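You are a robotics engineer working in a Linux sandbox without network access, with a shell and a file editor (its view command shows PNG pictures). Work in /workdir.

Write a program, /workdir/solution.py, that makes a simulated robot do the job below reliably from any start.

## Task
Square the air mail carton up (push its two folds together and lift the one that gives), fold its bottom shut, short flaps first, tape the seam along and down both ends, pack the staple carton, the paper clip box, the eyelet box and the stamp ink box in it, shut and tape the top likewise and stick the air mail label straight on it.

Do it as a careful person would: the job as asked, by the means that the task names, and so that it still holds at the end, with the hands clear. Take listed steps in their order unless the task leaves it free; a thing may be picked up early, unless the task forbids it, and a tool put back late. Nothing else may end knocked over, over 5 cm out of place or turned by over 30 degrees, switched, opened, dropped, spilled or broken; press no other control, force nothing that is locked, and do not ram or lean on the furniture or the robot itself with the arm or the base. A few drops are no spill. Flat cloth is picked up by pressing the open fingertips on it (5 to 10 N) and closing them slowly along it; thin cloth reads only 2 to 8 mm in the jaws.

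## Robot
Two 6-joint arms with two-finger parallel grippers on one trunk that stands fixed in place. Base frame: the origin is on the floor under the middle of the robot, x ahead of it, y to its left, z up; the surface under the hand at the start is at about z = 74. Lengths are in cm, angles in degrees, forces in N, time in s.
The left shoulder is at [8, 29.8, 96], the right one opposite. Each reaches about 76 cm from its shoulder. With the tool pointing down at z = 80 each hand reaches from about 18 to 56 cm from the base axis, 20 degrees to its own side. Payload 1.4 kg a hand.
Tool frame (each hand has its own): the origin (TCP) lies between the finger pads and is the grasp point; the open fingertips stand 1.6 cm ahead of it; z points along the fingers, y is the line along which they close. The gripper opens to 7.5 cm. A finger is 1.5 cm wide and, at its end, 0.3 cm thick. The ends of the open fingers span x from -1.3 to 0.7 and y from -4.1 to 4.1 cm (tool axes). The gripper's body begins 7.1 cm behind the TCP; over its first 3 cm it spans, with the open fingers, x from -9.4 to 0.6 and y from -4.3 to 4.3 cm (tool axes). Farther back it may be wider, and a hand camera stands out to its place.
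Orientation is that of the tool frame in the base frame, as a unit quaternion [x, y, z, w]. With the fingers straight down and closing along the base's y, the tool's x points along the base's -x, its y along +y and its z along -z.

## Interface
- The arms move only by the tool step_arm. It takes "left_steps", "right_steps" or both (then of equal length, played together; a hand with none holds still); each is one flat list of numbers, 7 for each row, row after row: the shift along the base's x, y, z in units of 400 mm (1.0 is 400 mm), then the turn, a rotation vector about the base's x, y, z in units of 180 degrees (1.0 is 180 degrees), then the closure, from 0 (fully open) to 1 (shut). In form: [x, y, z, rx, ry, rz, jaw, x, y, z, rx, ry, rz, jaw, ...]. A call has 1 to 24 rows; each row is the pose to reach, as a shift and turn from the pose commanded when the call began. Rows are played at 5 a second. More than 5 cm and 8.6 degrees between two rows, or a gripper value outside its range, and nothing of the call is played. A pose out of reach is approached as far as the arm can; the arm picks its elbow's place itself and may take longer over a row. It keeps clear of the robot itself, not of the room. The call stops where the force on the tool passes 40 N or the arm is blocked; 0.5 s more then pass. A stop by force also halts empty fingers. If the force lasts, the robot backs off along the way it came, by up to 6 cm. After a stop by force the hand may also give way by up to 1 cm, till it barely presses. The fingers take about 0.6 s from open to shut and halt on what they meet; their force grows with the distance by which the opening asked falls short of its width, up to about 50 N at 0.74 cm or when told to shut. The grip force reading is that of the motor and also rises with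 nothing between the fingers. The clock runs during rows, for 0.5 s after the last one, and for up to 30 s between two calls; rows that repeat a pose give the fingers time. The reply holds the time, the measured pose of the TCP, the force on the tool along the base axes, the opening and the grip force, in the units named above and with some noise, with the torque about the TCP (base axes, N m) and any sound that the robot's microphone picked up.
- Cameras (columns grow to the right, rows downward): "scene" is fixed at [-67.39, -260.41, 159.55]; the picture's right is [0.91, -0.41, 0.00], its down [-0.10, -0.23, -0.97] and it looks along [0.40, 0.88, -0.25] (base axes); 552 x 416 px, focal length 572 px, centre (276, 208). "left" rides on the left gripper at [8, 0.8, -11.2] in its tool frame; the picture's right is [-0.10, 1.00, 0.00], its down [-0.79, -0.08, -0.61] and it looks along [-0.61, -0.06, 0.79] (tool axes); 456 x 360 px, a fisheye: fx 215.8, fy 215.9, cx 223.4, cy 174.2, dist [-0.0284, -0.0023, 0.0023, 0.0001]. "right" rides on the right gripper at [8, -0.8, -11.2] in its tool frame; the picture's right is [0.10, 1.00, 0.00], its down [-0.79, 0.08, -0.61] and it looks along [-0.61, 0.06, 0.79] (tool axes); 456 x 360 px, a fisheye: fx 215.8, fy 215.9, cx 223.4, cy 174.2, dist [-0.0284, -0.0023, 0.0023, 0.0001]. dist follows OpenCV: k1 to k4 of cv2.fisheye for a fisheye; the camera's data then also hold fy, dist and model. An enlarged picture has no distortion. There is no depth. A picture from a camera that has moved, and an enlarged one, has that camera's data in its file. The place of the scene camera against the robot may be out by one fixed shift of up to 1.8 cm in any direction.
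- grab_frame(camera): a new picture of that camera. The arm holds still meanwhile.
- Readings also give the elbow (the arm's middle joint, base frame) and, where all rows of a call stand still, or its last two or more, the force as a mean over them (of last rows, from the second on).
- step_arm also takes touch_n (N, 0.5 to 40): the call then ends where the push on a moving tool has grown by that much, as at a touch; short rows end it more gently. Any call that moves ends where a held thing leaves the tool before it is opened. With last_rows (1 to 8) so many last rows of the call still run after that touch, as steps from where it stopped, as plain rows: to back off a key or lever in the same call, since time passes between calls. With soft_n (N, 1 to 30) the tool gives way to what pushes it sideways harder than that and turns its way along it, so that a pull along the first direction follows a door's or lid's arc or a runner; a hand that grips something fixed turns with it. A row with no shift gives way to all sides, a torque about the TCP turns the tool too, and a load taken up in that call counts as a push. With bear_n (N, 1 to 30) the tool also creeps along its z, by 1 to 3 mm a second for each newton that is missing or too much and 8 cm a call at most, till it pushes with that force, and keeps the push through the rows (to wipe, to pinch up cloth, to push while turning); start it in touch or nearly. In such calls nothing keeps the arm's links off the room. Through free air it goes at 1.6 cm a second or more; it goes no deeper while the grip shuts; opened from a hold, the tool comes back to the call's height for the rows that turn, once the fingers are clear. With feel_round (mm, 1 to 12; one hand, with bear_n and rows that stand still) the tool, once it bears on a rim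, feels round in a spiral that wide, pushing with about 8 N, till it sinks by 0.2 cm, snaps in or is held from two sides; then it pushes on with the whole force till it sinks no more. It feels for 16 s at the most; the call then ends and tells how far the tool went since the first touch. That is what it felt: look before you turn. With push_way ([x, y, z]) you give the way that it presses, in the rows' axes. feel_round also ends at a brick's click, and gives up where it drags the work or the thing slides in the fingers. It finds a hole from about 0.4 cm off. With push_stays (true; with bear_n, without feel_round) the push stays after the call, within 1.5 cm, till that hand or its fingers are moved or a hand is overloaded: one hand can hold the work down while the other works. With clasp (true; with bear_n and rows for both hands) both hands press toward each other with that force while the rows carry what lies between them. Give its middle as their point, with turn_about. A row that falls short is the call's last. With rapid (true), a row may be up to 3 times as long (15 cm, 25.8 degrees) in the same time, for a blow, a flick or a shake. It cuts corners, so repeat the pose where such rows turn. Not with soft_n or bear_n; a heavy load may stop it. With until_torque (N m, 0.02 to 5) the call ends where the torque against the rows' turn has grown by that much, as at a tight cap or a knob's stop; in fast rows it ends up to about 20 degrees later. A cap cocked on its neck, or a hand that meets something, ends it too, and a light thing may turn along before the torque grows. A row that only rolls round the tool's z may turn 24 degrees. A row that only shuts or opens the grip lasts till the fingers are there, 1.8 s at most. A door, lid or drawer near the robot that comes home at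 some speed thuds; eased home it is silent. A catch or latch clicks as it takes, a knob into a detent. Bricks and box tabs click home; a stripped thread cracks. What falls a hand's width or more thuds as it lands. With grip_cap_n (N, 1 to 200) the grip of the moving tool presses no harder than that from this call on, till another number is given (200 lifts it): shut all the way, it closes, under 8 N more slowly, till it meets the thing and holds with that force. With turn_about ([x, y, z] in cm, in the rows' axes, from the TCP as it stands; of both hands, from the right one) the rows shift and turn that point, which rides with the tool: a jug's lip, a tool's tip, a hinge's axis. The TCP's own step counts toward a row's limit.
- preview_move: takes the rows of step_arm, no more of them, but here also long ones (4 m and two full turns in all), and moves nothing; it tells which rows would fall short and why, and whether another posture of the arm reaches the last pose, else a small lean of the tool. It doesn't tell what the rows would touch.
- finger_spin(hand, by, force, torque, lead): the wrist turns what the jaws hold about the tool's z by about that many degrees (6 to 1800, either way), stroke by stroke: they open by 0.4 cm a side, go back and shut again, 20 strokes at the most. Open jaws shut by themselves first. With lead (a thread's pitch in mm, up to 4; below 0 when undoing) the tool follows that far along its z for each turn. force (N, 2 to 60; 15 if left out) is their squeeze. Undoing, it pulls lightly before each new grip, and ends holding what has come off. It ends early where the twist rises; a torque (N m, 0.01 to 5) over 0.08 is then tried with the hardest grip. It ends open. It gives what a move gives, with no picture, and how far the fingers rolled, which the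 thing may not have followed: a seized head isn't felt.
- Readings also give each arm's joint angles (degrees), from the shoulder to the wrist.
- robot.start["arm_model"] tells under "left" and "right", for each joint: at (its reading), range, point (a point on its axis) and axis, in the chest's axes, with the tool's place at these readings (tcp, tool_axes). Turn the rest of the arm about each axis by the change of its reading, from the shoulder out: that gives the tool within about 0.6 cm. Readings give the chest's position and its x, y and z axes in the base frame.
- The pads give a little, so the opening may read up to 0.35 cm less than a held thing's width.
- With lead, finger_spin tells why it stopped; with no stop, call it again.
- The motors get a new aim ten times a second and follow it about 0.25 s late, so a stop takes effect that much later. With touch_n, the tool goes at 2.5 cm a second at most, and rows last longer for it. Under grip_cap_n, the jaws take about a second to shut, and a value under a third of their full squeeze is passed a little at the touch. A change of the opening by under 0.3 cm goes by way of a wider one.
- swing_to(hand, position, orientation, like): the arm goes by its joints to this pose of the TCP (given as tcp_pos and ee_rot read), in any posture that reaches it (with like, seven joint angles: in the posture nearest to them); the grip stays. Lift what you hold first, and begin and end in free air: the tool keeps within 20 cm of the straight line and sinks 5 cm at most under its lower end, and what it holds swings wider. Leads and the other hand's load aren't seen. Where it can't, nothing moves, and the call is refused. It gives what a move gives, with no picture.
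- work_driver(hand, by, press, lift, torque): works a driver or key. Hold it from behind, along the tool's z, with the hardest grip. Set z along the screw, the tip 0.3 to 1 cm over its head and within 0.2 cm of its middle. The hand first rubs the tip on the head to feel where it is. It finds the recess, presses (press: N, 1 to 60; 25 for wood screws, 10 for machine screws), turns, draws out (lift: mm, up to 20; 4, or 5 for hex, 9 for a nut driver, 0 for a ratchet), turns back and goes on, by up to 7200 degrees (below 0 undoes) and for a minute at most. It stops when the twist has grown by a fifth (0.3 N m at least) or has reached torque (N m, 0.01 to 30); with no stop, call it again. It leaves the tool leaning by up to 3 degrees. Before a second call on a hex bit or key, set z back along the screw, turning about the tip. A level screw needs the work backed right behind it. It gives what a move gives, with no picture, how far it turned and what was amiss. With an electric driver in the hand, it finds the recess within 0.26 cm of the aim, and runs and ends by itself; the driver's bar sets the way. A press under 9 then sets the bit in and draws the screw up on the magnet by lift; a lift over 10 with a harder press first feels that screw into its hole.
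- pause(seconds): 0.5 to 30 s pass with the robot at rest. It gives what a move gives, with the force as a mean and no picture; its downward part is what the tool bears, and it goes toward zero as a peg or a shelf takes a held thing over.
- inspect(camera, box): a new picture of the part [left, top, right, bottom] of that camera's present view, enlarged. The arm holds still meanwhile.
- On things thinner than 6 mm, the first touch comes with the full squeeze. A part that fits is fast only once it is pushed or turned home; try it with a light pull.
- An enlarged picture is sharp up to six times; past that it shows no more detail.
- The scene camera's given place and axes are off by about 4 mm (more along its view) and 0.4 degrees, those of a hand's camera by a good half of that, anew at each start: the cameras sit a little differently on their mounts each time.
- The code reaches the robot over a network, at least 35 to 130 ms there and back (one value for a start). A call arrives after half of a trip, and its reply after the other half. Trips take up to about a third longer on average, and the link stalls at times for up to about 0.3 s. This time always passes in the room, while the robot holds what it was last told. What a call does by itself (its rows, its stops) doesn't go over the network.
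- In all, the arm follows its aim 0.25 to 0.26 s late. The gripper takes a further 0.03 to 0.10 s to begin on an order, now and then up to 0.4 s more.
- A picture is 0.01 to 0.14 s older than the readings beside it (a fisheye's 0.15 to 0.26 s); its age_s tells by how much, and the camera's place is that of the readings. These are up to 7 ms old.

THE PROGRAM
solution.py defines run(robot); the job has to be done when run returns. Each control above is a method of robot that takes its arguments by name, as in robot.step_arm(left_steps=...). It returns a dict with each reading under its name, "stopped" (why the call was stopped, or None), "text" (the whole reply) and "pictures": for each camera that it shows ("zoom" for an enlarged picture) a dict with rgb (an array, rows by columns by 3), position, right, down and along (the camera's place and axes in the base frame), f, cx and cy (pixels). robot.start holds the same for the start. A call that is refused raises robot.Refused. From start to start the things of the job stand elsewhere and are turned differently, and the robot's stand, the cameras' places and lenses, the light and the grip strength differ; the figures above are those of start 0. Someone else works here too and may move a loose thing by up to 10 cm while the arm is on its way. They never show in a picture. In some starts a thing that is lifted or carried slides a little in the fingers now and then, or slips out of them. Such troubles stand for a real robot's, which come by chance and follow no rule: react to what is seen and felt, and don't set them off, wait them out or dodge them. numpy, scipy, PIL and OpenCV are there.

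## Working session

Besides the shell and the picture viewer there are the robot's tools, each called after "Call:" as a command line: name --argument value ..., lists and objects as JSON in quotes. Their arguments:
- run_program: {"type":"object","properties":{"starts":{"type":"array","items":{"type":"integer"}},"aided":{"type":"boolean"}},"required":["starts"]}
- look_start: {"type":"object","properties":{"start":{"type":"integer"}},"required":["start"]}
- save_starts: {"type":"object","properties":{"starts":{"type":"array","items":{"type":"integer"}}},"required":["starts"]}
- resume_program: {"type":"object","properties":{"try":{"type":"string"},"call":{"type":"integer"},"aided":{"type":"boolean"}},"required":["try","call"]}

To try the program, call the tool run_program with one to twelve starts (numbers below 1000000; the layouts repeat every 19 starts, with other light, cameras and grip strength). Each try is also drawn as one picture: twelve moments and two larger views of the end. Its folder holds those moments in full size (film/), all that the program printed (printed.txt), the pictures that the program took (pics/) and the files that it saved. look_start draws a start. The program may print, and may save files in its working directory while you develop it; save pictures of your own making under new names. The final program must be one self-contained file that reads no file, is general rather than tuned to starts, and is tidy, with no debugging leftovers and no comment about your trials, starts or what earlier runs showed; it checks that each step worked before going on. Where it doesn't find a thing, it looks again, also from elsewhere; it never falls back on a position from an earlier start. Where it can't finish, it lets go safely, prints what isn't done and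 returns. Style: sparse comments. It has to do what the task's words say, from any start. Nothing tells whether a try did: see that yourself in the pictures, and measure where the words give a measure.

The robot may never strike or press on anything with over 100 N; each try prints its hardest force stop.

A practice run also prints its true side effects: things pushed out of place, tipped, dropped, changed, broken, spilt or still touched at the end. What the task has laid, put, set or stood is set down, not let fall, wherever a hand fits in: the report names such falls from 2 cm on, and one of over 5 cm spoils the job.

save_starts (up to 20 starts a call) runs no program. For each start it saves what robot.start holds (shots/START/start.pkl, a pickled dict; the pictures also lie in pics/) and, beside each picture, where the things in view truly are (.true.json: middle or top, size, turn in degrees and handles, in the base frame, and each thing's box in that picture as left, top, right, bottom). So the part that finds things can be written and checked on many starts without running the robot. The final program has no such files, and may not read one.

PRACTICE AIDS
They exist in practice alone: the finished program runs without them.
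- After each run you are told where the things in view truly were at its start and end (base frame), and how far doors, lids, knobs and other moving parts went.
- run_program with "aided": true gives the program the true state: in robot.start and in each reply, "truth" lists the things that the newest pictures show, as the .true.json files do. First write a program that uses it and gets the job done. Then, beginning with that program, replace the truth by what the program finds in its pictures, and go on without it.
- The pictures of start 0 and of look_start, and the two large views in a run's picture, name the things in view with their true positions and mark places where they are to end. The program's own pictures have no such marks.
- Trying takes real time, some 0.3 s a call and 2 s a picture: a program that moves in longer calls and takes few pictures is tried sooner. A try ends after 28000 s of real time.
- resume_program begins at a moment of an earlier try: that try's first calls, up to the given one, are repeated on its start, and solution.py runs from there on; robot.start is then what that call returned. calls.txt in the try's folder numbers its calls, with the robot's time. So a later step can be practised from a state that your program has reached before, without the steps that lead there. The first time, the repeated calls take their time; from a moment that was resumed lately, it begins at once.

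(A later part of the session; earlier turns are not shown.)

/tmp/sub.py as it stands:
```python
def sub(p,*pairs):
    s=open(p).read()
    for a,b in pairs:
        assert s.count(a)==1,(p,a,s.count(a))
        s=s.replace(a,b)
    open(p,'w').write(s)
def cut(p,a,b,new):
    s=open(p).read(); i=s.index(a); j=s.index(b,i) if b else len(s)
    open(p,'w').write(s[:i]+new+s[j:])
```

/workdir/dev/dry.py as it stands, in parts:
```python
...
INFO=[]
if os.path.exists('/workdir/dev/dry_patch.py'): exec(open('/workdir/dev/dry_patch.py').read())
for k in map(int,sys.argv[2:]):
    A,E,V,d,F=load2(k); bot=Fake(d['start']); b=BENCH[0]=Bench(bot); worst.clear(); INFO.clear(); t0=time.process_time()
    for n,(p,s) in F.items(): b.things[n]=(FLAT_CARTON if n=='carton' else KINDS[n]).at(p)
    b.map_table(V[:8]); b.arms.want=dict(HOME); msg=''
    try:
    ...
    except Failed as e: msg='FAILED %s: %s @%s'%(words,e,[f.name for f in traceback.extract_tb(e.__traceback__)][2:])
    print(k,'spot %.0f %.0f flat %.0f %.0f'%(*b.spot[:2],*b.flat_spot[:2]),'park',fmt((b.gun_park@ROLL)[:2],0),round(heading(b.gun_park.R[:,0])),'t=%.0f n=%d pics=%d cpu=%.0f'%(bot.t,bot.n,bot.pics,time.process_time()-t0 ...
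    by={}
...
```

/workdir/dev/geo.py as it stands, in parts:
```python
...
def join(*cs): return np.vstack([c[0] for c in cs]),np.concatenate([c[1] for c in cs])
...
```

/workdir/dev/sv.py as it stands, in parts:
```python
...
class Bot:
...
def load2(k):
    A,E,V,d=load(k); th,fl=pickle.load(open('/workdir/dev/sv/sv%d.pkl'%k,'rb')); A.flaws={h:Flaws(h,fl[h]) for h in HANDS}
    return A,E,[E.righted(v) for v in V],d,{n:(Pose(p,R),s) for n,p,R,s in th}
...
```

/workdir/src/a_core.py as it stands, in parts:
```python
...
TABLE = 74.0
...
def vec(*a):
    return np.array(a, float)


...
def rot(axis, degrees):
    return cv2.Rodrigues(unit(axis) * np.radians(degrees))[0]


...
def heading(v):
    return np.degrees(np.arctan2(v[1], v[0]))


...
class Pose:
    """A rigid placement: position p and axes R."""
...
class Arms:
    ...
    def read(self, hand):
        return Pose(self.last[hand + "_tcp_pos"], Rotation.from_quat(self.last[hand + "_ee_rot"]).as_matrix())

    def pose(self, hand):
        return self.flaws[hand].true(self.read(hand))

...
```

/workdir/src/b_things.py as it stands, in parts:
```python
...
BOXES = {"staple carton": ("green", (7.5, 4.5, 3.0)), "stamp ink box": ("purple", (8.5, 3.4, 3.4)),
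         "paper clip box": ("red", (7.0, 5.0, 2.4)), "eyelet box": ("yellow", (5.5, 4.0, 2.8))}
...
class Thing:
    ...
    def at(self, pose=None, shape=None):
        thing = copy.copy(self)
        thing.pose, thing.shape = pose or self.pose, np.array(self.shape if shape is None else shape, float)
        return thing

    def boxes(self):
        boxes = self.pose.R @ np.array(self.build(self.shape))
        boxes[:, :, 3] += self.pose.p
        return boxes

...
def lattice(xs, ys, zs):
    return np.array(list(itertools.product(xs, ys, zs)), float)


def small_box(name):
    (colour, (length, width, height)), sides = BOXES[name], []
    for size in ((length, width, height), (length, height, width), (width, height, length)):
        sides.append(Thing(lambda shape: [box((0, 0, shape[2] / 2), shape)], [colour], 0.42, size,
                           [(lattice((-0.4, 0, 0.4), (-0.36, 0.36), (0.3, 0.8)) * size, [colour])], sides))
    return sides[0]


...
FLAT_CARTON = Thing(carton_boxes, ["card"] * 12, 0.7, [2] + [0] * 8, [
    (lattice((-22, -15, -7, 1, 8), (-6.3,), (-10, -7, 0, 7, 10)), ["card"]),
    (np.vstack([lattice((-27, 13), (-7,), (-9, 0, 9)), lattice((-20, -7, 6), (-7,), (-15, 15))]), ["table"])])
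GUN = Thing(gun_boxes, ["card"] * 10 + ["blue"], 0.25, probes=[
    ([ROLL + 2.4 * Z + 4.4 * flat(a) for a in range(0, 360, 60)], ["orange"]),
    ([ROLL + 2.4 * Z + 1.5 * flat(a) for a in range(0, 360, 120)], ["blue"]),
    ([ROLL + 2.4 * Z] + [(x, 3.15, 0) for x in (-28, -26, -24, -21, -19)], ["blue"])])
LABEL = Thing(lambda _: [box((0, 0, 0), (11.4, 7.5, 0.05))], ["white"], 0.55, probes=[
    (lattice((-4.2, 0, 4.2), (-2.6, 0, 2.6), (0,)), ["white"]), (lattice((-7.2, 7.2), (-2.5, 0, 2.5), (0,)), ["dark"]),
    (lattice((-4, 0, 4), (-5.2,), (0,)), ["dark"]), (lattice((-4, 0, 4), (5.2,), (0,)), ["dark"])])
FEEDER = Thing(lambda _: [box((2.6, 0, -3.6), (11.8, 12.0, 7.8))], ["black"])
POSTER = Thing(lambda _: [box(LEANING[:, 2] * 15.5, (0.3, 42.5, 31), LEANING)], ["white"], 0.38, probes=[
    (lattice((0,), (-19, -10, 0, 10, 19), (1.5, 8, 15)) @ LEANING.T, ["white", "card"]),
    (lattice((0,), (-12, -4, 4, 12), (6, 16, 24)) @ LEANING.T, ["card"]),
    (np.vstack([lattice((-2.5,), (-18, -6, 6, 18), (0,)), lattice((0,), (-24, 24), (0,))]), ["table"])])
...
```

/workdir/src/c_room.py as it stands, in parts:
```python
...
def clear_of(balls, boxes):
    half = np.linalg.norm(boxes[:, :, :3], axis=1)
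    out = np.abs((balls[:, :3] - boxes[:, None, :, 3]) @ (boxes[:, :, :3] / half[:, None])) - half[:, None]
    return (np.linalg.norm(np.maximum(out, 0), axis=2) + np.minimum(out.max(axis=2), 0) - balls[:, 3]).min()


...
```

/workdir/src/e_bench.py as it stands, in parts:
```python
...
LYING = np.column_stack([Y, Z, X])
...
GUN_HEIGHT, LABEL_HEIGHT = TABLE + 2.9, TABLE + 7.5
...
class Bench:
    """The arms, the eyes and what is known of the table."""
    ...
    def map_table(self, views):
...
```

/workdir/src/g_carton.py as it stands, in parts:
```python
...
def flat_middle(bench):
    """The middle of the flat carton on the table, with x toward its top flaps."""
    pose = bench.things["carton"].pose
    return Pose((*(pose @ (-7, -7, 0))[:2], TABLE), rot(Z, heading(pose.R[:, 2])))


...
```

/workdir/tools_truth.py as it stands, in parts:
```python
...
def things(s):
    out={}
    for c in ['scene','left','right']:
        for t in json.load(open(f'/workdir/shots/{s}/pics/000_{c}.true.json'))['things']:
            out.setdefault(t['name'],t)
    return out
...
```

```bash
cd /workdir; cat > /tmp/lay.py <<'E'
exec(open('/workdir/dev/sv.py').read())
for k in range(19):
    A,E,V,d,F=load2(k); b=Bench(Bot(d['start']))
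    for n,(p,s) in F.items(): b.things[n]=(FLAT_CARTON if n=='carton' else {"gun":GUN,"label":LABEL,"poster":POSTER,**{n:small_box(n) for n in BOXES}}[n]).at(p)
    b.map_table(V[:8]); T=b.things; m=flat_middle(b); g=T['gun'].pose; gc=g@(-14.25,5.3,0); l=T['label'].pose; p=T['poster'].pose
    f=lambda p,R:'%5.1f %5.1f %4.0f'%(p[0],p[1],heading(R[:,0]))
    print('%2d near %2.0f ends %3.0f %3.0f | cart'%(k,b.near,b.right_end,b.left_end),f(m.p,m.R),'| gun',f(gc,g.R),'| lab',f(l.p,l.R),'| post',f(p.p,p.R),'|',' '.join('%2.0f,%2.0f'%tuple(T[n].pose.p[:2]) for n in BOXES), '| hands',np.round(d['start']['left_tcp_pos']),np.round(d['start']['right_tcp_pos']))
E
python3 /tmp/lay.py
```

```text
 0 near 20 ends -75  65 | cart  44.0  -4.5   32 | gun  50.5 -36.2    0 | lab  56.1 -54.7   21 | post  68.0   6.2    7 | 49,24 58,34 36,45 49,42 | hands [ 23.  50. 100.] [ 26.  -8. 101.]
 1 near 18 ends -65  75 | cart  24.6   8.3   -2 | gun  29.7 -26.5   10 | lab  43.2 -40.2    1 | post  58.5   7.0   -0 | 22,43 47,36 33,41 50,23 | hands [26. 30. 95.] [27.  3. 96.]
 2 near 25 ends -65  75 | cart  51.3   4.9   45 | gun  53.2 -24.4   11 | lab  49.2 -43.4    8 | post  75.8  10.2    3 | 38,28 67,34 44,42 53,30 | hands [ 30.  25. 100.] [27. -6. 99.]
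 3 near 25 ends -75  65 | cart  49.0  -2.3  -49 | gun  44.5 -36.5    9 | lab  57.9 -50.3   -1 | post  73.7  -3.2   -1 | 56,45 64,28 35,42 32,27 | hands [ 32.  24. 102.] [27. -7. 99.]
 4 near 20 ends -60  80 | cart  39.7  10.0    0 | gun  39.7 -21.6   10 | lab  53.3 -35.3    1 | post  68.3  12.2    0 | 28,50 51,47 37,53 51,35 | hands [24. 31. 95.] [27.  5. 96.]
 5 near 16 ends -65  75 | cart  40.9   5.2   59 | gun  34.8 -21.8   26 | lab  57.7 -26.4  -16 | post  63.6   6.2   -5 | 46,37 37,46 24,38 47,24 | hands [23. 61. 96.] [27. -3. 96.]
 6 near 15 ends -70  71 | cart  31.4  -3.3   -4 | gun  33.9 -30.3   15 | lab  56.6 -41.2  -11 | post  53.3   2.3   17 | 34,25 46,52 60,36 28,35 | hands [32. 24. 96.] [27. -1. 96.]
 7 near 15 ends -70  70 | cart  32.6   0.4   18 | gun  34.2 -27.5   11 | lab  57.9 -40.3  -12 | post  59.3  -9.5   -2 | 29,23 43,36 56,39 46,26 | hands [37. 29. 96.] [ 27.  -6. 100.]
 8 near 20 ends -75  65 | cart  45.7  11.3   18 | gun  41.7 -29.1   -2 | lab  65.1 -40.7   35 | post  68.6  -4.7   -0 | 43,45 28,37 58,35 63,20 | hands [ 25.  30. 101.] [27.  1. 96.]
 9 near 30 ends -75  65 | cart  49.4  -4.8   13 | gun  52.1 -40.5    0 | lab  76.2 -45.6  -35 | post  75.2  -9.9   20 | 46,19 48,48 61,26 74,23 | hands [35. 24. 96.] [ 31. -11.  99.]
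10 near 30 ends -65  75 | cart  48.7   1.9    2 | gun  49.9 -26.5   10 | lab  63.5 -40.1   -1 | post  78.5   7.3    0 | 38,48 54,53 68,44 53,24 | hands [24. 60. 96.] [ 27.  -5. 101.]
11 near 17 ends -75  65 | cart  29.8  -5.3   -0 | gun  29.5 -36.8   10 | lab  43.0 -50.5    0 | post  58.6  -3.4   -0 | 47, 2 51,14 47,25 41,41 | hands [ 24.  48. 101.] [32. -9. 96.]
12 near 20 ends -64  75 | cart  39.8   5.1   -0 | gun  39.7 -26.5   10 | lab  53.3 -40.2    0 | post  68.5   7.1   -0 | 25,46 58,15 31,33 40,27 | hands [36. 27. 96.] [27. -3. 96.]
13 near 17 ends -75  65 | cart  33.4   5.6  -39 | gun  34.8 -40.0   -1 | lab  56.8 -45.2   17 | post  66.4  -2.6    5 | 24,32 55,22 44,42 42,30 | hands [27. 29. 95.] [27. -1. 96.]
14 near 25 ends -65  75 | cart  47.2  14.3   99 | gun  47.0 -25.1    3 | lab  69.4 -32.7  -20 | post  71.5   3.6    3 | 40,34 68,35 48,51 57,41 | hands [29. 27. 95.] [27. -1. 96.]
15 near 16 ends -69  70 | cart  39.4  -2.0   29 | gun  45.9 -29.0    0 | lab  41.7 -49.0  -23 | post  63.2   0.3    1 | 55,35 41,41 24,31 35,26 | hands [30. 26. 99.] [ 27.  -6. 100.]
16 near 25 ends -70  70 | cart  40.0  -2.3   11 | gun  43.5 -27.3    5 | lab  67.8 -34.3   27 | post  75.1   5.6    8 | 63,29 67,17 49,22 55,41 | hands [23. 50. 99.] [32. -8. 96.]
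17 near 20 ends -70  70 | cart  40.3  -6.0 -113 | gun  38.8 -30.6    3 | lab  52.7 -49.4   30 | post  72.0   1.0   -5 | 30,16 38,29 56,34 42,15 | hands [ 30.  15. 102.] [ 31. -12.  96.]
18 near 25 ends -75  65 | cart  38.1  -2.2   22 | gun  48.7 -37.7   -5 | lab  48.8 -52.5  -34 | post  71.8  -0.8   -1 | 43,22 58,41 59,28 54, 9 | hands [24. 49. 97.] [32. -9. 96.]
```

```bash
cd /workdir; cat > dev/synth.py <<'E'
"""Made-up layouts with the spread of the practice ones (for dry.py: numbers >= 100)."""
class TableView:
    masks={'table':None}
    def __init__(s,near,cy): s.near,s.cy=near,cy
    def shows(s,row): return np.ones(len(row))
    def pixels(s,row): return row
    def read(s,m,p): return ((p[...,0]>=s.near)&(np.abs(p[...,1]-s.cy)<=70))*1.0
def synth(k,F0):
    r=np.random.default_rng(k)
    def disc(R,xlo=-99,xhi=99):
        while True:
            d=r.uniform(-R,R,2)
            if np.hypot(*d)<R and xlo<d[0]<xhi: return vec(*d,0)*r.choice((1,1,.6,.3))
    def corners(t):
        return np.vstack([np.column_stack([lattice(*[np.linspace(-1,1,9)]*2,(-1,0,1))@b[:,:3].T+b[:,3],np.zeros(243)]) for b in t.boxes()])
    def gap(a,b):
        pa=corners(a); return min(clear_of(pa,b.boxes()),clear_of(corners(b),a.boxes()),cdist(pa[:,:2],corners(b)[:,:2]).min())
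    near=r.choice((10,15,15,20,20,25,25,30)); cy=r.choice((-5,-5,0,0,5,5,10)); o=vec(near,cy,0)
    while True:
        T={}
        T['poster']=POSTER.at(Pose(o+(48.5,2,TABLE)+disc(13,-11,4),rot(Z,r.uniform(-20,20)*r.choice((1,.4)))),F0['poster'][1])
        g=Pose(o+(19.7,-31.5,GUN_HEIGHT)+disc(12,-3),rot(Z,10+r.uniform(-17,17)))@Pose((14.25,-5.3,0)); T['gun']=GUN.at(g)
        T['label']=LABEL.at(Pose(o+(33.3,-45.2,LABEL_HEIGHT)+disc(17),rot(Z,r.uniform(-36,36))))
        yaw=r.uniform(-180,180)*r.choice((1,.6,.3))
        mid=Pose(o+(19.7,0,TABLE)+disc(17,-8,8),rot(Z,yaw)); R=mid.R@LYING
        T['carton']=FLAT_CARTON.at(Pose(vec(*mid.p[:2],TABLE+7.38)-(R@vec(-7,-7,0))*(1,1,0),R))
        solid=dict(T,label=FEEDER.at(T['label'].pose)); L=list(solid.values())
        pts={n:corners(t) for n,t in solid.items()}
        if pts['carton'][:,0].min()<near-1 or pts['label'][:,1].min()<cy-68: continue
        if np.hypot(*(T['label'].pose.p[:2]-(6,-30)))>73 or pts['label'][:,0].min()<30: continue
        if all(gap(a,b)>2.5 for a,b in itertools.combinations(L,2)) and gap(T['label'],T['gun'])>2.5: break
    for n in BOXES:
        while True:
            t=small_box(n).at(Pose(o+(r.uniform(7,45),r.uniform(5,53),TABLE),rot(Z,r.uniform(-180,180))))
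            if t.pose.p[0]>21 and np.hypot(*(t.pose.p[:2]-(6,30)))<69 and all(gap(t,u)>4 for u in L): break
        T[n]=t; L.append(t)
    return T,TableView(max(near,r.choice((15,16,17,18))),cy)
E
python3 - <<'E'
exec(open('/tmp/sub.py').read())
sub('/workdir/dev/dry.py',
("    A,E,V,d,F=load2(k); bot","    A,E,V,d,F=load2(k%19); bot"),
("    b.map_table(V[:8]); b.arms.want","""    if k>=100:
        T,tv=synth(k,F); b.things.update(T); f_=lambda p:'%.0f,%.0f,%.0f'%(*p.p[:2],heading(p.R[:,0]))
        INFO.append('\\n    near %d cy %d cart %s gun %s lab %s post %s boxes %s\\n   '%(tv.near,tv.cy,f_(flat_middle(b)),f_(T['gun'].pose@Pose((-14.25,5.3,0))),f_(T['label'].pose),f_(T['poster'].pose),' '.join(f_(T[n].pose) for n in BOXES)))
    b.map_table([tv] if k>=100 else V[:8]); b.arms.want"""),
("for k in map(int,sys.argv[2:]):","exec(open('/workdir/dev/synth.py').read())\nfor k in map(int,sys.argv[2:]):"),
("    print(k,'spot","    pickle.dump((dict(worst),msg),open('/tmp/dry_%d.pkl'%k,'wb'))\n    if b.gun_park is None: print(k,*INFO,msg); continue\n    print(k,'spot"))
E
export OMP_NUM_THREADS=1 OPENBLAS_NUM_THREADS=1; time (FROM=1 python3 dev/dry.py 11 100 101 102 > /tmp/a.txt 2>&1 & FROM=1 python3 dev/dry.py 11 0 6 15 > /tmp/b.txt 2>&1; wait); cat /tmp/a.txt /tmp/b.txt
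```

```text
100 spot 42 2 flat 42 -2 park (37 -40) 49 t=799 n=431 pics=111 cpu=12 
    near 25 cy 5 cart 50,14,-34 gun 45,-18,3 lab 54,-49,-36 post 76,14,8 boxes 65,51,-83 44,45,-168 46,56,155 56,41,-119
    tape(42 2 144) tape(42 2 140) label skew 0 pitch 40 hd 80 
101 spot 42 2 flat 42 -1 park (28 -50) 25 t=829 n=446 pics=110 cpu=13 
    near 16 cy 10 cart 39,9,42 gun 38,-22,16 lab 40,-40,-14 post 63,9,6 boxes 57,62,-7 36,47,97 26,60,91 53,24,-129
    tape(42 2 144) tape(42 2 140) label skew 10 pitch 50 hd 70 
    set_down: r-feeder 0.1; take_up: r-feeder 0.1, r-gun -3.3
102 spot 42 2 flat 42 -2 park (36 -40) 43 t=798 n=439 pics=110 cpu=12 
    near 20 cy -5 cart 42,-0,30 gun 39,-34,27 lab 48,-58,-11 post 71,5,7 boxes 62,7,41 29,36,26 64,48,-27 41,37,-152
    tape(42 2 144) tape(42 2 140) label skew 0 pitch 20 hd 80 
    take_up: l-armcarton 0.7
0 spot 42 2 flat 42 -2 park (36 -40) 43 t=806 n=439 pics=110 cpu=12 tape(42 2 144) tape(42 2 140) label skew 0 pitch 30 hd 80 
6 spot 36 2 flat 36 -2 park (35 -40) 43 t=814 n=455 pics=112 cpu=12 tape(38 -2 136) tape(38 -2 136) label skew 20 pitch 50 hd 70 
    turn_over: l-table 1.1, r-table 1.1; fold_long: r-margin 9.4
15 spot 42 2 flat 42 -2 park (28 -40) 55 t=807 n=453 pics=112 cpu=12 tape(42 2 144) tape(42 2 140) label skew 20 pitch 40 hd 70 
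real	0m38.132s
user	1m14.546s
sys	0m0.264s
```

```bash
cd /workdir
export OMP_NUM_THREADS=1 OPENBLAS_NUM_THREADS=1; (FROM=1 python3 dev/dry.py 11 $(seq 103 142) > /tmp/a.txt 2>&1 & FROM=1 python3 dev/dry.py 11 $(seq 143 182) > /tmp/b.txt 2>&1; wait); cat > /tmp/bad.py <<'E'
import sys,re
txt=''.join(open(f).read() for f in sys.argv[2:]); lim=float(sys.argv[1])
blocks=re.split(r'\n(?=\d+ )','\n'+txt)[1:]; n=0
for b in blocks:
    vals=[float(v) for w,v in re.findall(r'((?:[lr]-\w+|arms)) (-?\d+\.\d)',b)]
    if 'FAILED' in b or 'Traceback' in b or any(v<lim for v in vals): print(b.rstrip()); n+=1
print(n,'of',len(blocks))
E
python3 /tmp/bad.py 0.2 /tmp/a.txt /tmp/b.txt
```

```text
108 spot 42 2 flat 42 -2 park (30 -56) 31 t=817 n=449 pics=114 cpu=13 
    near 16 cy 5 cart 32,6,-82 gun 29,-32,16 lab 41,-44,-9 post 60,6,-6 boxes 48,55,54 29,55,-156 39,42,42 23,40,19
    tape(42 2 144) tape(42 2 140) label skew 0 pitch 50 hd 80 
    take_up: r-robot -0.7; set_down: r-robot -0.7
123 spot 42 2 flat 42 -2 park (24 -56) 25 t=819 n=436 pics=112 cpu=12 
    near 18 cy 5 cart 30,5,-98 gun 27,-20,17 lab 39,-46,29 post 57,7,-1 boxes 48,50,-59 44,34,32 37,55,104 24,26,-101
    tape(42 2 144) tape(42 0 136) label skew -10 pitch 50 hd 90 
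    take_up: r-robot -0.7, r-feeder 0.9, r-gun -3.1; set_down: r-feeder 0.9, r-label 0.3, r-robot -0.7
134 spot 42 4 flat 39 3 park (33 -42) 31 t=810 n=443 pics=116 cpu=13 
    near 25 cy 10 cart 48,16,-156 gun 45,-15,19 lab 48,-31,31 post 73,18,-2 boxes 34,40,144 62,37,-150 51,63,159 47,54,83
    tape(42 2 144) tape(42 2 140) label skew 0 pitch 50 hd 90 
    open_flat: r-feeder -2.2, r-label 0.0; turn_over: l-margin 3.2, r-feeder -0.3, r-label 1.5
147 spot 41 2 flat 41 -2 park (30 -40) 49 t=832 n=462 pics=122 cpu=13 
    near 16 cy 10 cart 25,18,169 gun 28,-23,10 lab 48,-45,0 post 58,7,-5 boxes 52,41,-31 25,43,-15 36,48,113 52,54,-70
    tape(41 2 144) tape(41 0 136) label skew 10 pitch 20 hd 70 
    take_up: r-robot -0.7; set_down: r-robot -0.7
148 spot 36 4 flat 36 3 park (30 -46) 25 t=824 n=442 pics=118 cpu=13 
    near 18 cy 5 cart 29,19,-151 gun 28,-18,-5 lab 41,-36,3 post 53,6,-7 boxes 32,52,-63 23,44,16 50,43,-129 48,57,110
    tape(38 -2 136) tape(38 -4 136) label skew 10 pitch 50 hd 80 
    take_up: r-robot -0.7, r-feeder 1.0; set_down: r-feeder 1.0, r-robot -0.7; turn_over: l-margin 8.8, l-table 1.1, r-table 1.1, r-feeder 1.5
153 spot 42 2 flat 39 3 park (35 -38) 61 t=785 n=428 pics=114 cpu=11 
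    near 25 cy 10 cart 43,13,92 gun 42,-11,-6 lab 53,-28,-1 post 72,12,-18 boxes 39,48,-104 36,60,-146 57,46,47 57,62,-158
    tape(42 2 144) tape(42 2 140) label skew 0 pitch 50 hd 80 
    set_down: r-label 1.2; open_flat: r-feeder 1.3, r-label -1.0; turn_over: l-margin 6.5, r-feeder -0.7, r-label -0.1
157 spot 41 2 flat 41 -2 park (36 -40) 43 t=816 n=448 pics=114 cpu=13 
    near 18 cy -5 cart 34,-9,-67 gun 29,-33,-5 lab 48,-50,-16 post 57,-0,6 boxes 37,24,69 28,37,-155 47,31,114 52,43,-53
    tape(41 2 144) tape(41 2 140) label skew 10 pitch 30 hd 70 
    take_up: r-robot -0.7, r-feeder 1.5; set_down: r-feeder 1.5, r-robot -0.7
158 spot 42 4 flat 42 3 park (30 -46) 25 t=840 n=456 pics=112 cpu=13 
    near 20 cy 10 cart 38,10,82 gun 45,-13,13 lab 37,-34,32 post 69,11,-1 boxes 52,41,-172 65,40,89 59,53,93 33,33,-134
    tape(42 2 144) tape(42 2 140) label skew -10 pitch 50 hd 90 
    set_down: r-feeder 1.0, r-label 1.0; take_up: l-stamp 1.4, r-feeder 1.0; open_flat: r-feeder -0.8; turn_over: r-feeder 0.4, l-margin 8.2
166 spot 43 2 flat 43 -2 park (36 -40) 49 t=814 n=459 pics=116 cpu=13 
    near 30 cy 5 cart 52,20,80 gun 49,-27,18 lab 62,-44,-28 post 79,15,1 boxes 51,56,68 62,51,37 68,39,-155 41,58,103
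    tape(43 2 144) tape(43 2 140) label skew 0 pitch 40 hd 80 
    take_up: l-stamp 1.4; slide_flat: r-margin -8.2
9 of 80
```

```bash
cd /workdir
cat src/b_things.py src/d_eyes.py
```

```text
# ---------------------------------------------------------------- the things, as sets of boxes

LENGTH, WIDTH, CARD, FLAP = 21.0, 14.0, 0.38, 7.1
ROLL, LEANING = vec(-10.65, 5.95, 0), rot(Y, 28)
BOXES = {"staple carton": ("green", (7.5, 4.5, 3.0)), "stamp ink box": ("purple", (8.5, 3.4, 3.4)),
         "paper clip box": ("red", (7.0, 5.0, 2.4)), "eyelet box": ("yellow", (5.5, 4.0, 2.8))}


def box(middle, size, R=np.eye(3)):
    """A box as the 3 x 4 map of the cube from -1 to 1."""
    return np.column_stack([R * np.array(size) / 2, middle])


def drum(middle, radius, height, count):
    half = np.pi / count / 2
    return [box(middle, (2 * radius * np.cos(half), 2 * radius * np.sin(half), height), rot(Z, 180 * k / count))
            for k in range(count)]


def carton_boxes(shape):
    """x runs along the seam, z from the bottom to the top.

    Shape: the corners' angle, then the angles of the bottom and of the top flaps, long and short by turns."""
    a, b = vec(-LENGTH / 2, -WIDTH / 2, 0), vec(LENGTH / 2, -WIDTH / 2, 0)
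    side = WIDTH * flat(180 - shape[0])
    corners = [a, b, b + side, a + side]
    boxes = []
    for k in range(4):
        along = corners[(k + 1) % 4] - corners[k]
        length = np.linalg.norm(along)
        along = along / length
        out, hinge = vec(along[1], -along[0], 0), 4.65 if k % 2 else 5.05
        middle = corners[k] + along * length / 2 + out * CARD / 2
        boxes.append(box(middle, (length + 0.3, CARD, 2 * hinge), np.column_stack([along, out, Z])))
        for up, angle in ((-Z, shape[1 + k]), (Z, shape[5 + k])):
            c, s = np.cos(np.radians(angle)), np.sin(np.radians(angle))
            way = c * up - s * out
            boxes.append(box(middle + hinge * up + way * FLAP / 2, (length - 0.2, CARD, FLAP),
                             np.column_stack([along, c * out + s * up, way])))
    return boxes


def gun_boxes(_):
    """Roll, handle and nose. The origin is the roller's middle; x runs from the handle to it and y toward the roll."""
    return drum(ROLL, 5.5, 4.8, 10) + [box((-23.0, 3.15, -0.25), (12.95, 1.9, 2.7)), box((-4, 2.8, 0), (11, 3, 4.8), rot(Z, -35))]


class Thing:
    """A pose, a shape that sets its boxes, the first boxes' colours, and points whose colours tell it from other things.

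    It counts as seen where the share "sure" of each colour's outline is found. Its sides are the ways in which it may lie."""

    def __init__(self, build, colours, sure=1.0, shape=(), probes=(), sides=()):
        self.build, self.colours, self.sure, self.probes, self.sides = build, np.array(colours), sure, probes, sides
        self.pose, self.shape = Pose(), np.array(shape, float)

    def at(self, pose=None, shape=None):
        thing = copy.copy(self)
        thing.pose, thing.shape = pose or self.pose, np.array(self.shape if shape is None else shape, float)
        return thing

    def boxes(self):
        boxes = self.pose.R @ np.array(self.build(self.shape))
        boxes[:, :, 3] += self.pose.p
        return boxes

    def stepped(self, step):
        return self.at(Pose(self.pose.p + step[:3], turn(step[3:6]) @ self.pose.R), self.shape + step[6:])


def lattice(xs, ys, zs):
    return np.array(list(itertools.product(xs, ys, zs)), float)


def small_box(name):
    (colour, (length, width, height)), sides = BOXES[name], []
    for size in ((length, width, height), (length, height, width), (width, height, length)):
        sides.append(Thing(lambda shape: [box((0, 0, shape[2] / 2), shape)], [colour], 0.42, size,
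                           [(lattice((-0.4, 0, 0.4), (-0.36, 0.36), (0.3, 0.8)) * size, [colour])], sides))
    return sides[0]


def on_edge(small):
    return small.shape[2] > small.shape[1] + 0.01


def leans(small):
    return small.pose.R[2, 2] < 0.97


def perched(small):
    return leans(small) or small.pose.p[2] > TABLE + 1


def grounded(pose):
    return Pose((*pose.p[:2], TABLE), rot(Z, heading(pose.R[:, 0])))


CARTON = Thing(carton_boxes, ["card"] * 12, 0.7, [90] + [0] * 8)
FLAT_CARTON = Thing(carton_boxes, ["card"] * 12, 0.7, [2] + [0] * 8, [
    (lattice((-22, -15, -7, 1, 8), (-6.3,), (-10, -7, 0, 7, 10)), ["card"]),
    (np.vstack([lattice((-27, 13), (-7,), (-9, 0, 9)), lattice((-20, -7, 6), (-7,), (-15, 15))]), ["table"])])
GUN = Thing(gun_boxes, ["card"] * 10 + ["blue"], 0.25, probes=[
    ([ROLL + 2.4 * Z + 4.4 * flat(a) for a in range(0, 360, 60)], ["orange"]),
    ([ROLL + 2.4 * Z + 1.5 * flat(a) for a in range(0, 360, 120)], ["blue"]),
    ([ROLL + 2.4 * Z] + [(x, 3.15, 0) for x in (-28, -26, -24, -21, -19)], ["blue"])])
LABEL = Thing(lambda _: [box((0, 0, 0), (11.4, 7.5, 0.05))], ["white"], 0.55, probes=[
    (lattice((-4.2, 0, 4.2), (-2.6, 0, 2.6), (0,)), ["white"]), (lattice((-7.2, 7.2), (-2.5, 0, 2.5), (0,)), ["dark"]),
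    (lattice((-4, 0, 4), (-5.2,), (0,)), ["dark"]), (lattice((-4, 0, 4), (5.2,), (0,)), ["dark"])])
FEEDER = Thing(lambda _: [box((2.6, 0, -3.6), (11.8, 12.0, 7.8))], ["black"])
POSTER = Thing(lambda _: [box(LEANING[:, 2] * 15.5, (0.3, 42.5, 31), LEANING)], ["white"], 0.38, probes=[
    (lattice((0,), (-19, -10, 0, 10, 19), (1.5, 8, 15)) @ LEANING.T, ["white", "card"]),
    (lattice((0,), (-12, -4, 4, 12), (6, 16, 24)) @ LEANING.T, ["card"]),
    (np.vstack([lattice((-2.5,), (-18, -6, 6, 18), (0,)), lattice((0,), (-24, 24), (0,))]), ["table"])])
POSTER_STAND = Thing(lambda _: [box((12, 0, 6), (11, 42.5, 12))], ["white"])


# ---------------------------------------------------------------- fitting things to pictures

EDGES = np.array([np.roll((0, a, b), k) for k in range(3) for a in (-1, 1) for b in (-1, 1)], float)
EDGE_WAYS = np.repeat(np.eye(3), 4, axis=0)
VIEW_DOUBT = vec(0.15, 0.15, 0.15, 0.25, 0.25, 0.25)
GRAIN = 0.12
OWN_WRIST = np.s_[300:355, 195:255]
FROM_AFAR = (30, 20, 14, 9, 6, 4, 3)


def shades(rgb):
    """Warmth, greenness and lightness of each pixel, as logarithms."""
    r, g, b = np.moveaxis(np.log(cv2.GaussianBlur(rgb.astype(np.float32), (0, 0), 0.8) + 6), 2, 0)
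    return r - b, g - (r + b) / 2, (r + g + b) / 3


def colour_cast(rgb):
    """The warmth and greenness that a hand camera gives to grey: that of its own wrist, and of all that looks like it."""
    warm, green, light = shades(rgb)
    cast = [np.median(shade[OWN_WRIST]) for shade in (warm, green)]
    for _ in range(3):
        grey = (np.abs(warm - cast[0]) < 0.17) & (np.abs(green - cast[1]) < 0.08) & (light > 3.3)
        weight = np.exp(light[grey]) ** 2
        cast = [np.average(shade[grey], weights=weight) for shade in (warm, green)]
    return cast


def entry(boxes, eye, rays):
    """How far along each ray each box begins; infinite where it is missed."""
    inverse = np.linalg.inv(boxes[:, :, :3])
    start = np.einsum("bij,bj->bi", inverse, eye - boxes[:, :, 3])
    way = np.einsum("bij,nj->nbi", inverse, rays) + 1e-12
    near, far = (-np.sign(way) - start) / way, (np.sign(way) - start) / way
    near, far = near.max(axis=2), far.min(axis=2)
    return np.where((near < far) & (far > 0), near, np.inf)


class View:
    """A picture, its colour classes, its camera, and the balls that may hide things from it."""

    def __init__(self, picture, cast, balls=NOTHING):
        self.lens, self.balls = picture, balls
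        self.pose = Pose(picture["position"], np.column_stack([picture[k] for k in ("right", "down", "along")]))
        self.rgb = picture["rgb"]
        warm, green, light = shades(picture["rgb"])
        warm, green = warm - cast[0], green - cast[1]
        table = (warm < -0.18) & (warm > -0.6) & (np.abs(green) < 0.1) & (light > 3.3)
        level = np.median(light[table]) if table.sum() > 300 else 4.4
        lit, plain = light > 2.9, np.abs(green) < 0.12
        self.masks = {"table": table & (light > level - 0.6),
                      "card": lit & (warm > 0.2) & (green < 0.06 + 0.2 * warm),
                      "orange": lit & (warm > 0.8) & (green > -0.08) & (green < 0.22 * warm),
                      "yellow": (warm > 0.55) & (green > 0.25 * warm) & (light > level - 0.7),
                      "green": lit & (green > 0.16) & (warm < 0.15), "purple": lit & (green < -0.16) & (warm < 0.05),
                      "red": lit & (green < -0.16) & (warm > 0.35), "blue": lit & (warm < -0.62),
                      "white": (light > level + 0.2) & (np.abs(warm) < 0.35),
                      "dark": light < level + 0.2, "black": plain & (light < level - 0.45) & (np.abs(warm) < 0.16) | ~lit}
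        self.masks = {name: mask * np.uint8(255) for name, mask in self.masks.items()}

    def pixels(self, points):
        x, y, z = np.moveaxis((points - self.pose.p) @ self.pose.R, -1, 0)
        lens = self.lens
        if lens.get("model") == "fisheye":
            r = np.hypot(x, y) + 1e-9
            angle = np.minimum(np.arctan2(r, z), 1.5)
            scale = angle * np.polyval([*lens["dist"][::-1], 1], angle ** 2) / r
        else:
            scale = 1 / np.maximum(z, 1e-3)
        return np.stack([lens["cx"] + lens["f"] * x * scale, lens["cy"] + lens["f"] * y * scale], -1)

    def read(self, image, pixels):
        pixels = pixels.astype(np.float32)
        values = cv2.remap(image, pixels[..., 0], pixels[..., 1], cv2.INTER_LINEAR, borderMode=cv2.BORDER_REPLICATE)
        return values / 255

    def shows(self, points):
        """Which points lie in the picture with no part of the robot before them."""
        pixels, rays = self.pixels(points), points - self.pose.p
        depth = np.linalg.norm(rays, axis=1)
        inside = np.all((pixels > 2) & (pixels < np.array(self.rgb.shape[1::-1]) - 3), axis=1)
        if self.lens.get("model") == "fisheye":
            inside &= np.linalg.norm(pixels - (self.lens["cx"], self.lens["cy"]), axis=1) < 218
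        offsets = self.balls[:, :3] - self.pose.p
        along = (rays / depth[:, None]) @ offsets.T
        hit = ((offsets ** 2).sum(axis=1) - along ** 2 < self.balls[:, 3] ** 2) & (along > 0) & (along < depth[:, None] + 1)
        return inside & ~hit.any(axis=1)

    def outline(self, colours, boxes, spacing=5):
        """Points on the thing's visible outline: box number, place in that box, point, and a pixel's step outward."""
        eye, boxes = self.pose.p, boxes[:len(colours)]
        seen_from = np.einsum("bij,bj->bi", np.linalg.inv(boxes[:, :, :3]), eye - boxes[:, :, 3])
        which, edge = np.nonzero((seen_from[:, None] * EDGES > 1).sum(axis=2) == 1)
        ways = np.einsum("nij,nj->ni", boxes[which, :, :3], EDGE_WAYS[edge])
        rays = np.einsum("nij,nj->ni", boxes[which, :, :3], EDGES[edge]) + boxes[which, :, 3] - eye
        span = 2 * self.lens["f"] * np.linalg.norm(np.cross(ways, rays), axis=1) / (rays ** 2).sum(axis=1)
        count = np.minimum(np.round(span / spacing + 0.1), 40).astype(int)
        t = np.concatenate([(2 * np.arange(n) + 1) / max(n, 1) - 1 for n in count] + [[]])
        which, edge, ways = (np.repeat(a, count, axis=0) for a in (which, edge, ways))
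        local = EDGES[edge] + t[:, None] * EDGE_WAYS[edge]
        arms = np.einsum("nij,nj->ni", boxes[which, :, :3], local)
        points = arms + boxes[which, :, 3]
        out = np.cross(ways, points - eye)
        grain = np.maximum(np.linalg.norm(points - eye, axis=1) / self.lens["f"], GRAIN)
        out *= (np.sign((out * arms).sum(axis=1)) * grain / np.linalg.norm(out, axis=1))[:, None]
        hits = entry(boxes, eye, points + 0.7 * out - eye)
        alike = colours[which][:, None] == colours
        keep = ~(np.isfinite(hits) & (alike | (hits < 0.985))).any(axis=1) & self.shows(points)
        return which[keep], local[keep], points[keep], out[keep]

    def edges(self, colours, points, out, reach):
        """How many pixels outward each point's colour ends: very many if nowhere, not a number if it is hidden."""
        steps = np.arange(-reach - 4, reach + 5)
        pixels = self.pixels(points[:, None] + steps[:, None] * out[:, None])
        inside = np.zeros(pixels.shape[:2])
        for colour in set(colours):
            inside[colours == colour] = self.read(self.masks[colour], pixels[colours == colour])
        sums = np.cumsum(inside, axis=1)
        drop = (2 * sums[:, 3:-5] - sums[:, :-8] - sums[:, 6:-2]) / 3
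        best = np.argmax(drop * (1 - 0.35 * np.abs(steps[4:-4]) / reach), axis=1)
        rows = np.arange(len(points))
        rgb = self.read(self.rgb, pixels)[rows[:, None], best[:, None] + np.arange(8)]
        near, far = rgb[:, :2].mean(axis=1), rgb[:, 6:].mean(axis=1)
        change = (near - far) / (((near - far) ** 2).sum(axis=1)[:, None] + 1e-5)
        share = np.einsum("nki,ni->nk", rgb[:, 1:7] - far[:, None], change)
        found = steps[4:-4][best] - 3.5 + np.clip(share, -0.2, 1.2).sum(axis=1)
        dark = self.read(self.masks["black"], pixels)[rows[:, None], best[:, None] + np.arange(5, 8)].mean(axis=1)
        hidden = (dark > 0.5) & (colours != "white") | ~self.shows(points + (found + 2)[:, None] * out)
        return np.where(drop[rows, best] < 0.55, 1e3, np.where(hidden, np.nan, found))

    def moved(self, by):
        view = copy.copy(self)
        view.pose = Pose(self.pose.p + by[:3], turn(by[3:]) @ self.pose.R)
        return view


class Fit:
    """Moves things, each within its spreads, and cameras, within their doubt, till outlines and pictures agree."""

    def __init__(self, things, spreads, views, reaches=(20, 14, 9, 6, 4, 3), doubt=None, twists=0):
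        doubt = np.diag(np.tile(VIEW_DOUBT, len(views)) ** 2) if doubt is None else doubt
        spreads = [np.pad(np.array(s, float), (0, 6 + len(t.shape) - len(s))) for s, t in zip(spreads, things)]
        starts = np.cumsum([0] + [len(s) for s in spreads] + [6] * len(views))
        parts = [slice(a, b) for a, b in zip(starts, starts[1:])]
        prior = block_diag(np.diag(np.maximum(np.concatenate(spreads), 1e-4) ** -2), np.linalg.inv(doubt))
        x = np.zeros(starts[-1])
        x[starts[len(things)]:] = twists
        for reach in reaches:
            rows, misses, owners, colours = [np.zeros((0, len(x)))], [[]], [[]], [np.zeros(0, str)]
            for i, first in enumerate(things):
                thing = first.stepped(x[parts[i]])
                boxes = thing.boxes()
                bends = {k: thing.stepped(np.eye(len(spreads[i]))[k]).boxes() - boxes
                         for k in np.flatnonzero(spreads[i]) if k > 5}
                for part, view in zip(parts[len(things):], views):
                    view = view.moved(x[part])
                    which, local, points, out = view.outline(thing.colours, boxes)
                    if len(which) < 4:
                        continue
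                    miss = view.edges(thing.colours[which], points, out, reach)
                    normal, row = out / (out ** 2).sum(axis=1)[:, None], np.zeros((len(which), len(x)))
                    row[:, part] = -np.hstack([normal, np.radians(np.cross(points - view.pose.p, normal))])
                    row[:, starts[i]:starts[i] + 6] = np.hstack([normal, np.radians(np.cross(points - thing.pose.p, normal))])
                    for k, bend in bends.items():
                        row[:, starts[i] + k] = np.einsum("ni,nij,nj->n", normal, bend[which], np.c_[local, np.ones(len(local))])
                    seen = np.isfinite(miss)
                    rows.append(row[seen])
                    misses.append(miss[seen])
                    owners.append(np.full(seen.sum(), i))
                    colours.append(thing.colours[which][seen])
            rows, misses, owners, colours = map(np.concatenate, (rows, misses, owners, colours))
            step = np.zeros(len(x))
            for slack in (1.2, 0.6, 0.35, 0.25):
                weights = 0.5 / (1 + ((misses - rows @ step) / max(slack * reach, 1.0)) ** 2) ** 2
                information = rows.T @ (rows * weights[:, None]) + prior
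                step = np.linalg.solve(information, rows.T @ (weights * misses) - prior @ x)
            x = x + step
        close = np.abs(misses - rows @ step) < 1.5
        self.things = [thing.stepped(x[part]) for thing, part in zip(things, parts)]
        self.twists = x[starts[len(things)]:]
        self.counts = [close[owners == i].sum() for i in range(len(things))]
        self.shares = [min(close[mine].sum() / (mine.sum() + 2)
                           for mine in (owners == i) & (colours == np.unique(t.colours)[:, None])) for i, t in enumerate(things)]
        self.thing, self.count, self.share = self.things[0], self.counts[0], self.shares[0]
        self.trust = min((n >= 14) * share / t.sure for t, n, share in zip(things, self.counts, self.shares))
        self.sure = self.trust >= 1


def probed(views, spots, R, probes):
    """For each spot, how well all probes (points, colours) of a thing that stands there meet their colours.

    Views that show the bare table in the place of the first probe count against the spot."""
    score, bare = 0.0, 1.0
    for view in views:
        shares = []
        for points, colours in [*probes, (probes[0][0], ["table"])]:
            pixels = view.pixels(spots[:, None] + np.array(points, float) @ R.T)
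            inside = np.all((pixels > 0) & (pixels < np.array(view.rgb.shape[1::-1]) - 1), axis=2)
            shares.append(np.mean(inside * np.max([view.read(view.masks[c], pixels) for c in colours], axis=0), axis=1))
        score, bare = score + np.prod(shares[:-1], axis=0), bare + shares[-1]
    return score / bare


def find(thing, spread, views, radius, yaws, step=1.5, tries=3, doubt=None):
    """The best fit of the thing within the radius of its pose, turned by one of the yaws."""
    marks = np.arange(-(radius // step), radius // step + 1) * step
    spots = thing.pose.p + [(x, y, 0) for x in marks for y in marks if np.hypot(x, y) <= radius]
    spots = spots[(spots[:, 0] > 10) & (spots[:, 0] < 95)]
    turns = [rot(Z, yaw) @ thing.pose.R for yaw in yaws]
    probes = thing.probes or [(np.concatenate([b[:, 3] + 0.7 * EDGES[::3] @ b[:, :3].T for b in thing.build(thing.shape)]),
                               thing.colours[:1])]
    if len(spots) > 400:
        spots = spots[np.argsort(-np.max([probed(views, spots, R, probes) for R in turns[::3]], axis=0))[:200]]
    scores = np.array([probed(views, spots, R, probes) for R in turns])
    fits = []
    for _ in range(tries):
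        k, i = np.unravel_index(np.argmax(scores), scores.shape)
        fits.append(Fit([thing.at(Pose(spots[i], turns[k]))], [spread], views, doubt=doubt))
        scores[np.ix_(np.abs(wrap(np.array(yaws) - yaws[k])) < 25, np.linalg.norm(spots - spots[i], axis=1) < 4)] = -1e9
        if fits[-1].share > 0.85:
            break
    return max(fits, key=lambda fit: fit.count * fit.share)


def locate(thing, spread, views, radius, yaws):
    """The thing's fit where it should be, or else the best one round about: of a box, on edge or on another one too."""
    fit = Fit([thing], [spread], views)
    if radius and not fit.sure:
        fit = find(thing, spread, views, radius, yaws)
    if fit.share > 0.75 or not thing.sides:
        return fit

    def tried(side, rise=0.0, spread=spread):
        return find(side.at(grounded(fit.thing.pose).shifted(rise * Z)), spread, views, 5, range(-80, 100, 20), 1.0)

    fits = [fit] + [other for other in map(tried, thing.sides) if len(views) > 1 or other.share > 0.75]
    if len(views) > 1:
        stacked, free = (tried(thing.sides[0], 2.8, spread) for spread in ((3, 3, 1, 0, 0, 10), (3, 3, 1.5, 15, 15, 10)))
        fits += [stacked] * int(stacked.thing.pose.p[2] > TABLE + 1.8) + [free] * int(leans(free.thing))
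    return max(fits, key=lambda fit: fit.count * fit.share * (
        0.55 if leans(fit.thing) else 0.8 if on_edge(fit.thing) else 0.85 if perched(fit.thing) else 1))


class Eyes:
    """Takes pictures and sets their cameras where they truly are."""

    def __init__(self, arms):
        self.arms, pictures = arms, arms.robot.start["pictures"]
        self.casts = {h: colour_cast(pictures[h]["rgb"]) for h in HANDS}
        self.mounts = {h: arms.read(h).inv() @ View(pictures[h], self.casts[h]).pose for h in HANDS}

    def view(self, hand, held=NOTHING):
        for _ in range(4):
            view = View(self.arms.robot.grab_frame(camera=hand)["pictures"][hand], self.casts[hand])
            view.hand, view.tool = hand, view.pose @ self.mounts[hand].inv()
            if view.tool.near(self.arms.read(hand), 0.3, 0.3):
                break
            self.arms.wait(0.7)
        other = arm_balls(OTHER[hand], self.arms.pose(OTHER[hand]), self.arms.width(OTHER[hand]))
        view.others = np.vstack([other, held]) + (0, 0, 0, 1)
        view.fingers = hand_balls(hand, round(self.arms.width(hand), 1))[6:] + (0, 0, 0, 0.6)
        return self.righted(view)

    def righted(self, view):
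        flaws, view = self.arms.flaws[view.hand], copy.copy(view)
        tool = flaws.true(view.tool)
        view.pose = tool @ self.mounts[view.hand] @ flaws.seat
        view.balls = np.vstack([placed(tool, view.fingers), view.others])
        return view

    def calibrate(self, things, spreads, views, reaches):
        """Fits the things together with both arms' flaws."""
        arms = self.arms
        known = np.concatenate([arms.flaws[h].values for h in HANDS])
        arms.flaws = {h: Flaws(h) for h in HANDS}
        views = [self.righted(view) for view in views]
        levers = np.vstack([np.kron([view.hand == h for h in HANDS], arms.flaws[view.hand].levers(view.tool, view.pose))
                            for view in views])
        variances = np.tile(Flaws.SPREAD, 2) ** 2
        doubt = levers * variances @ levers.T + 0.4 * np.diag(np.tile(VIEW_DOUBT, len(views)) ** 2)
        fit = Fit(things, spreads, views, reaches, doubt, levers @ known)
        values = variances * (levers.T @ np.linalg.solve(doubt, fit.twists))
        arms.flaws = {h: Flaws(h, part) for h, part in zip(HANDS, np.split(values, 2))}
        arms.want = {h: arms.pose(h) for h in HANDS}
        return fit
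```

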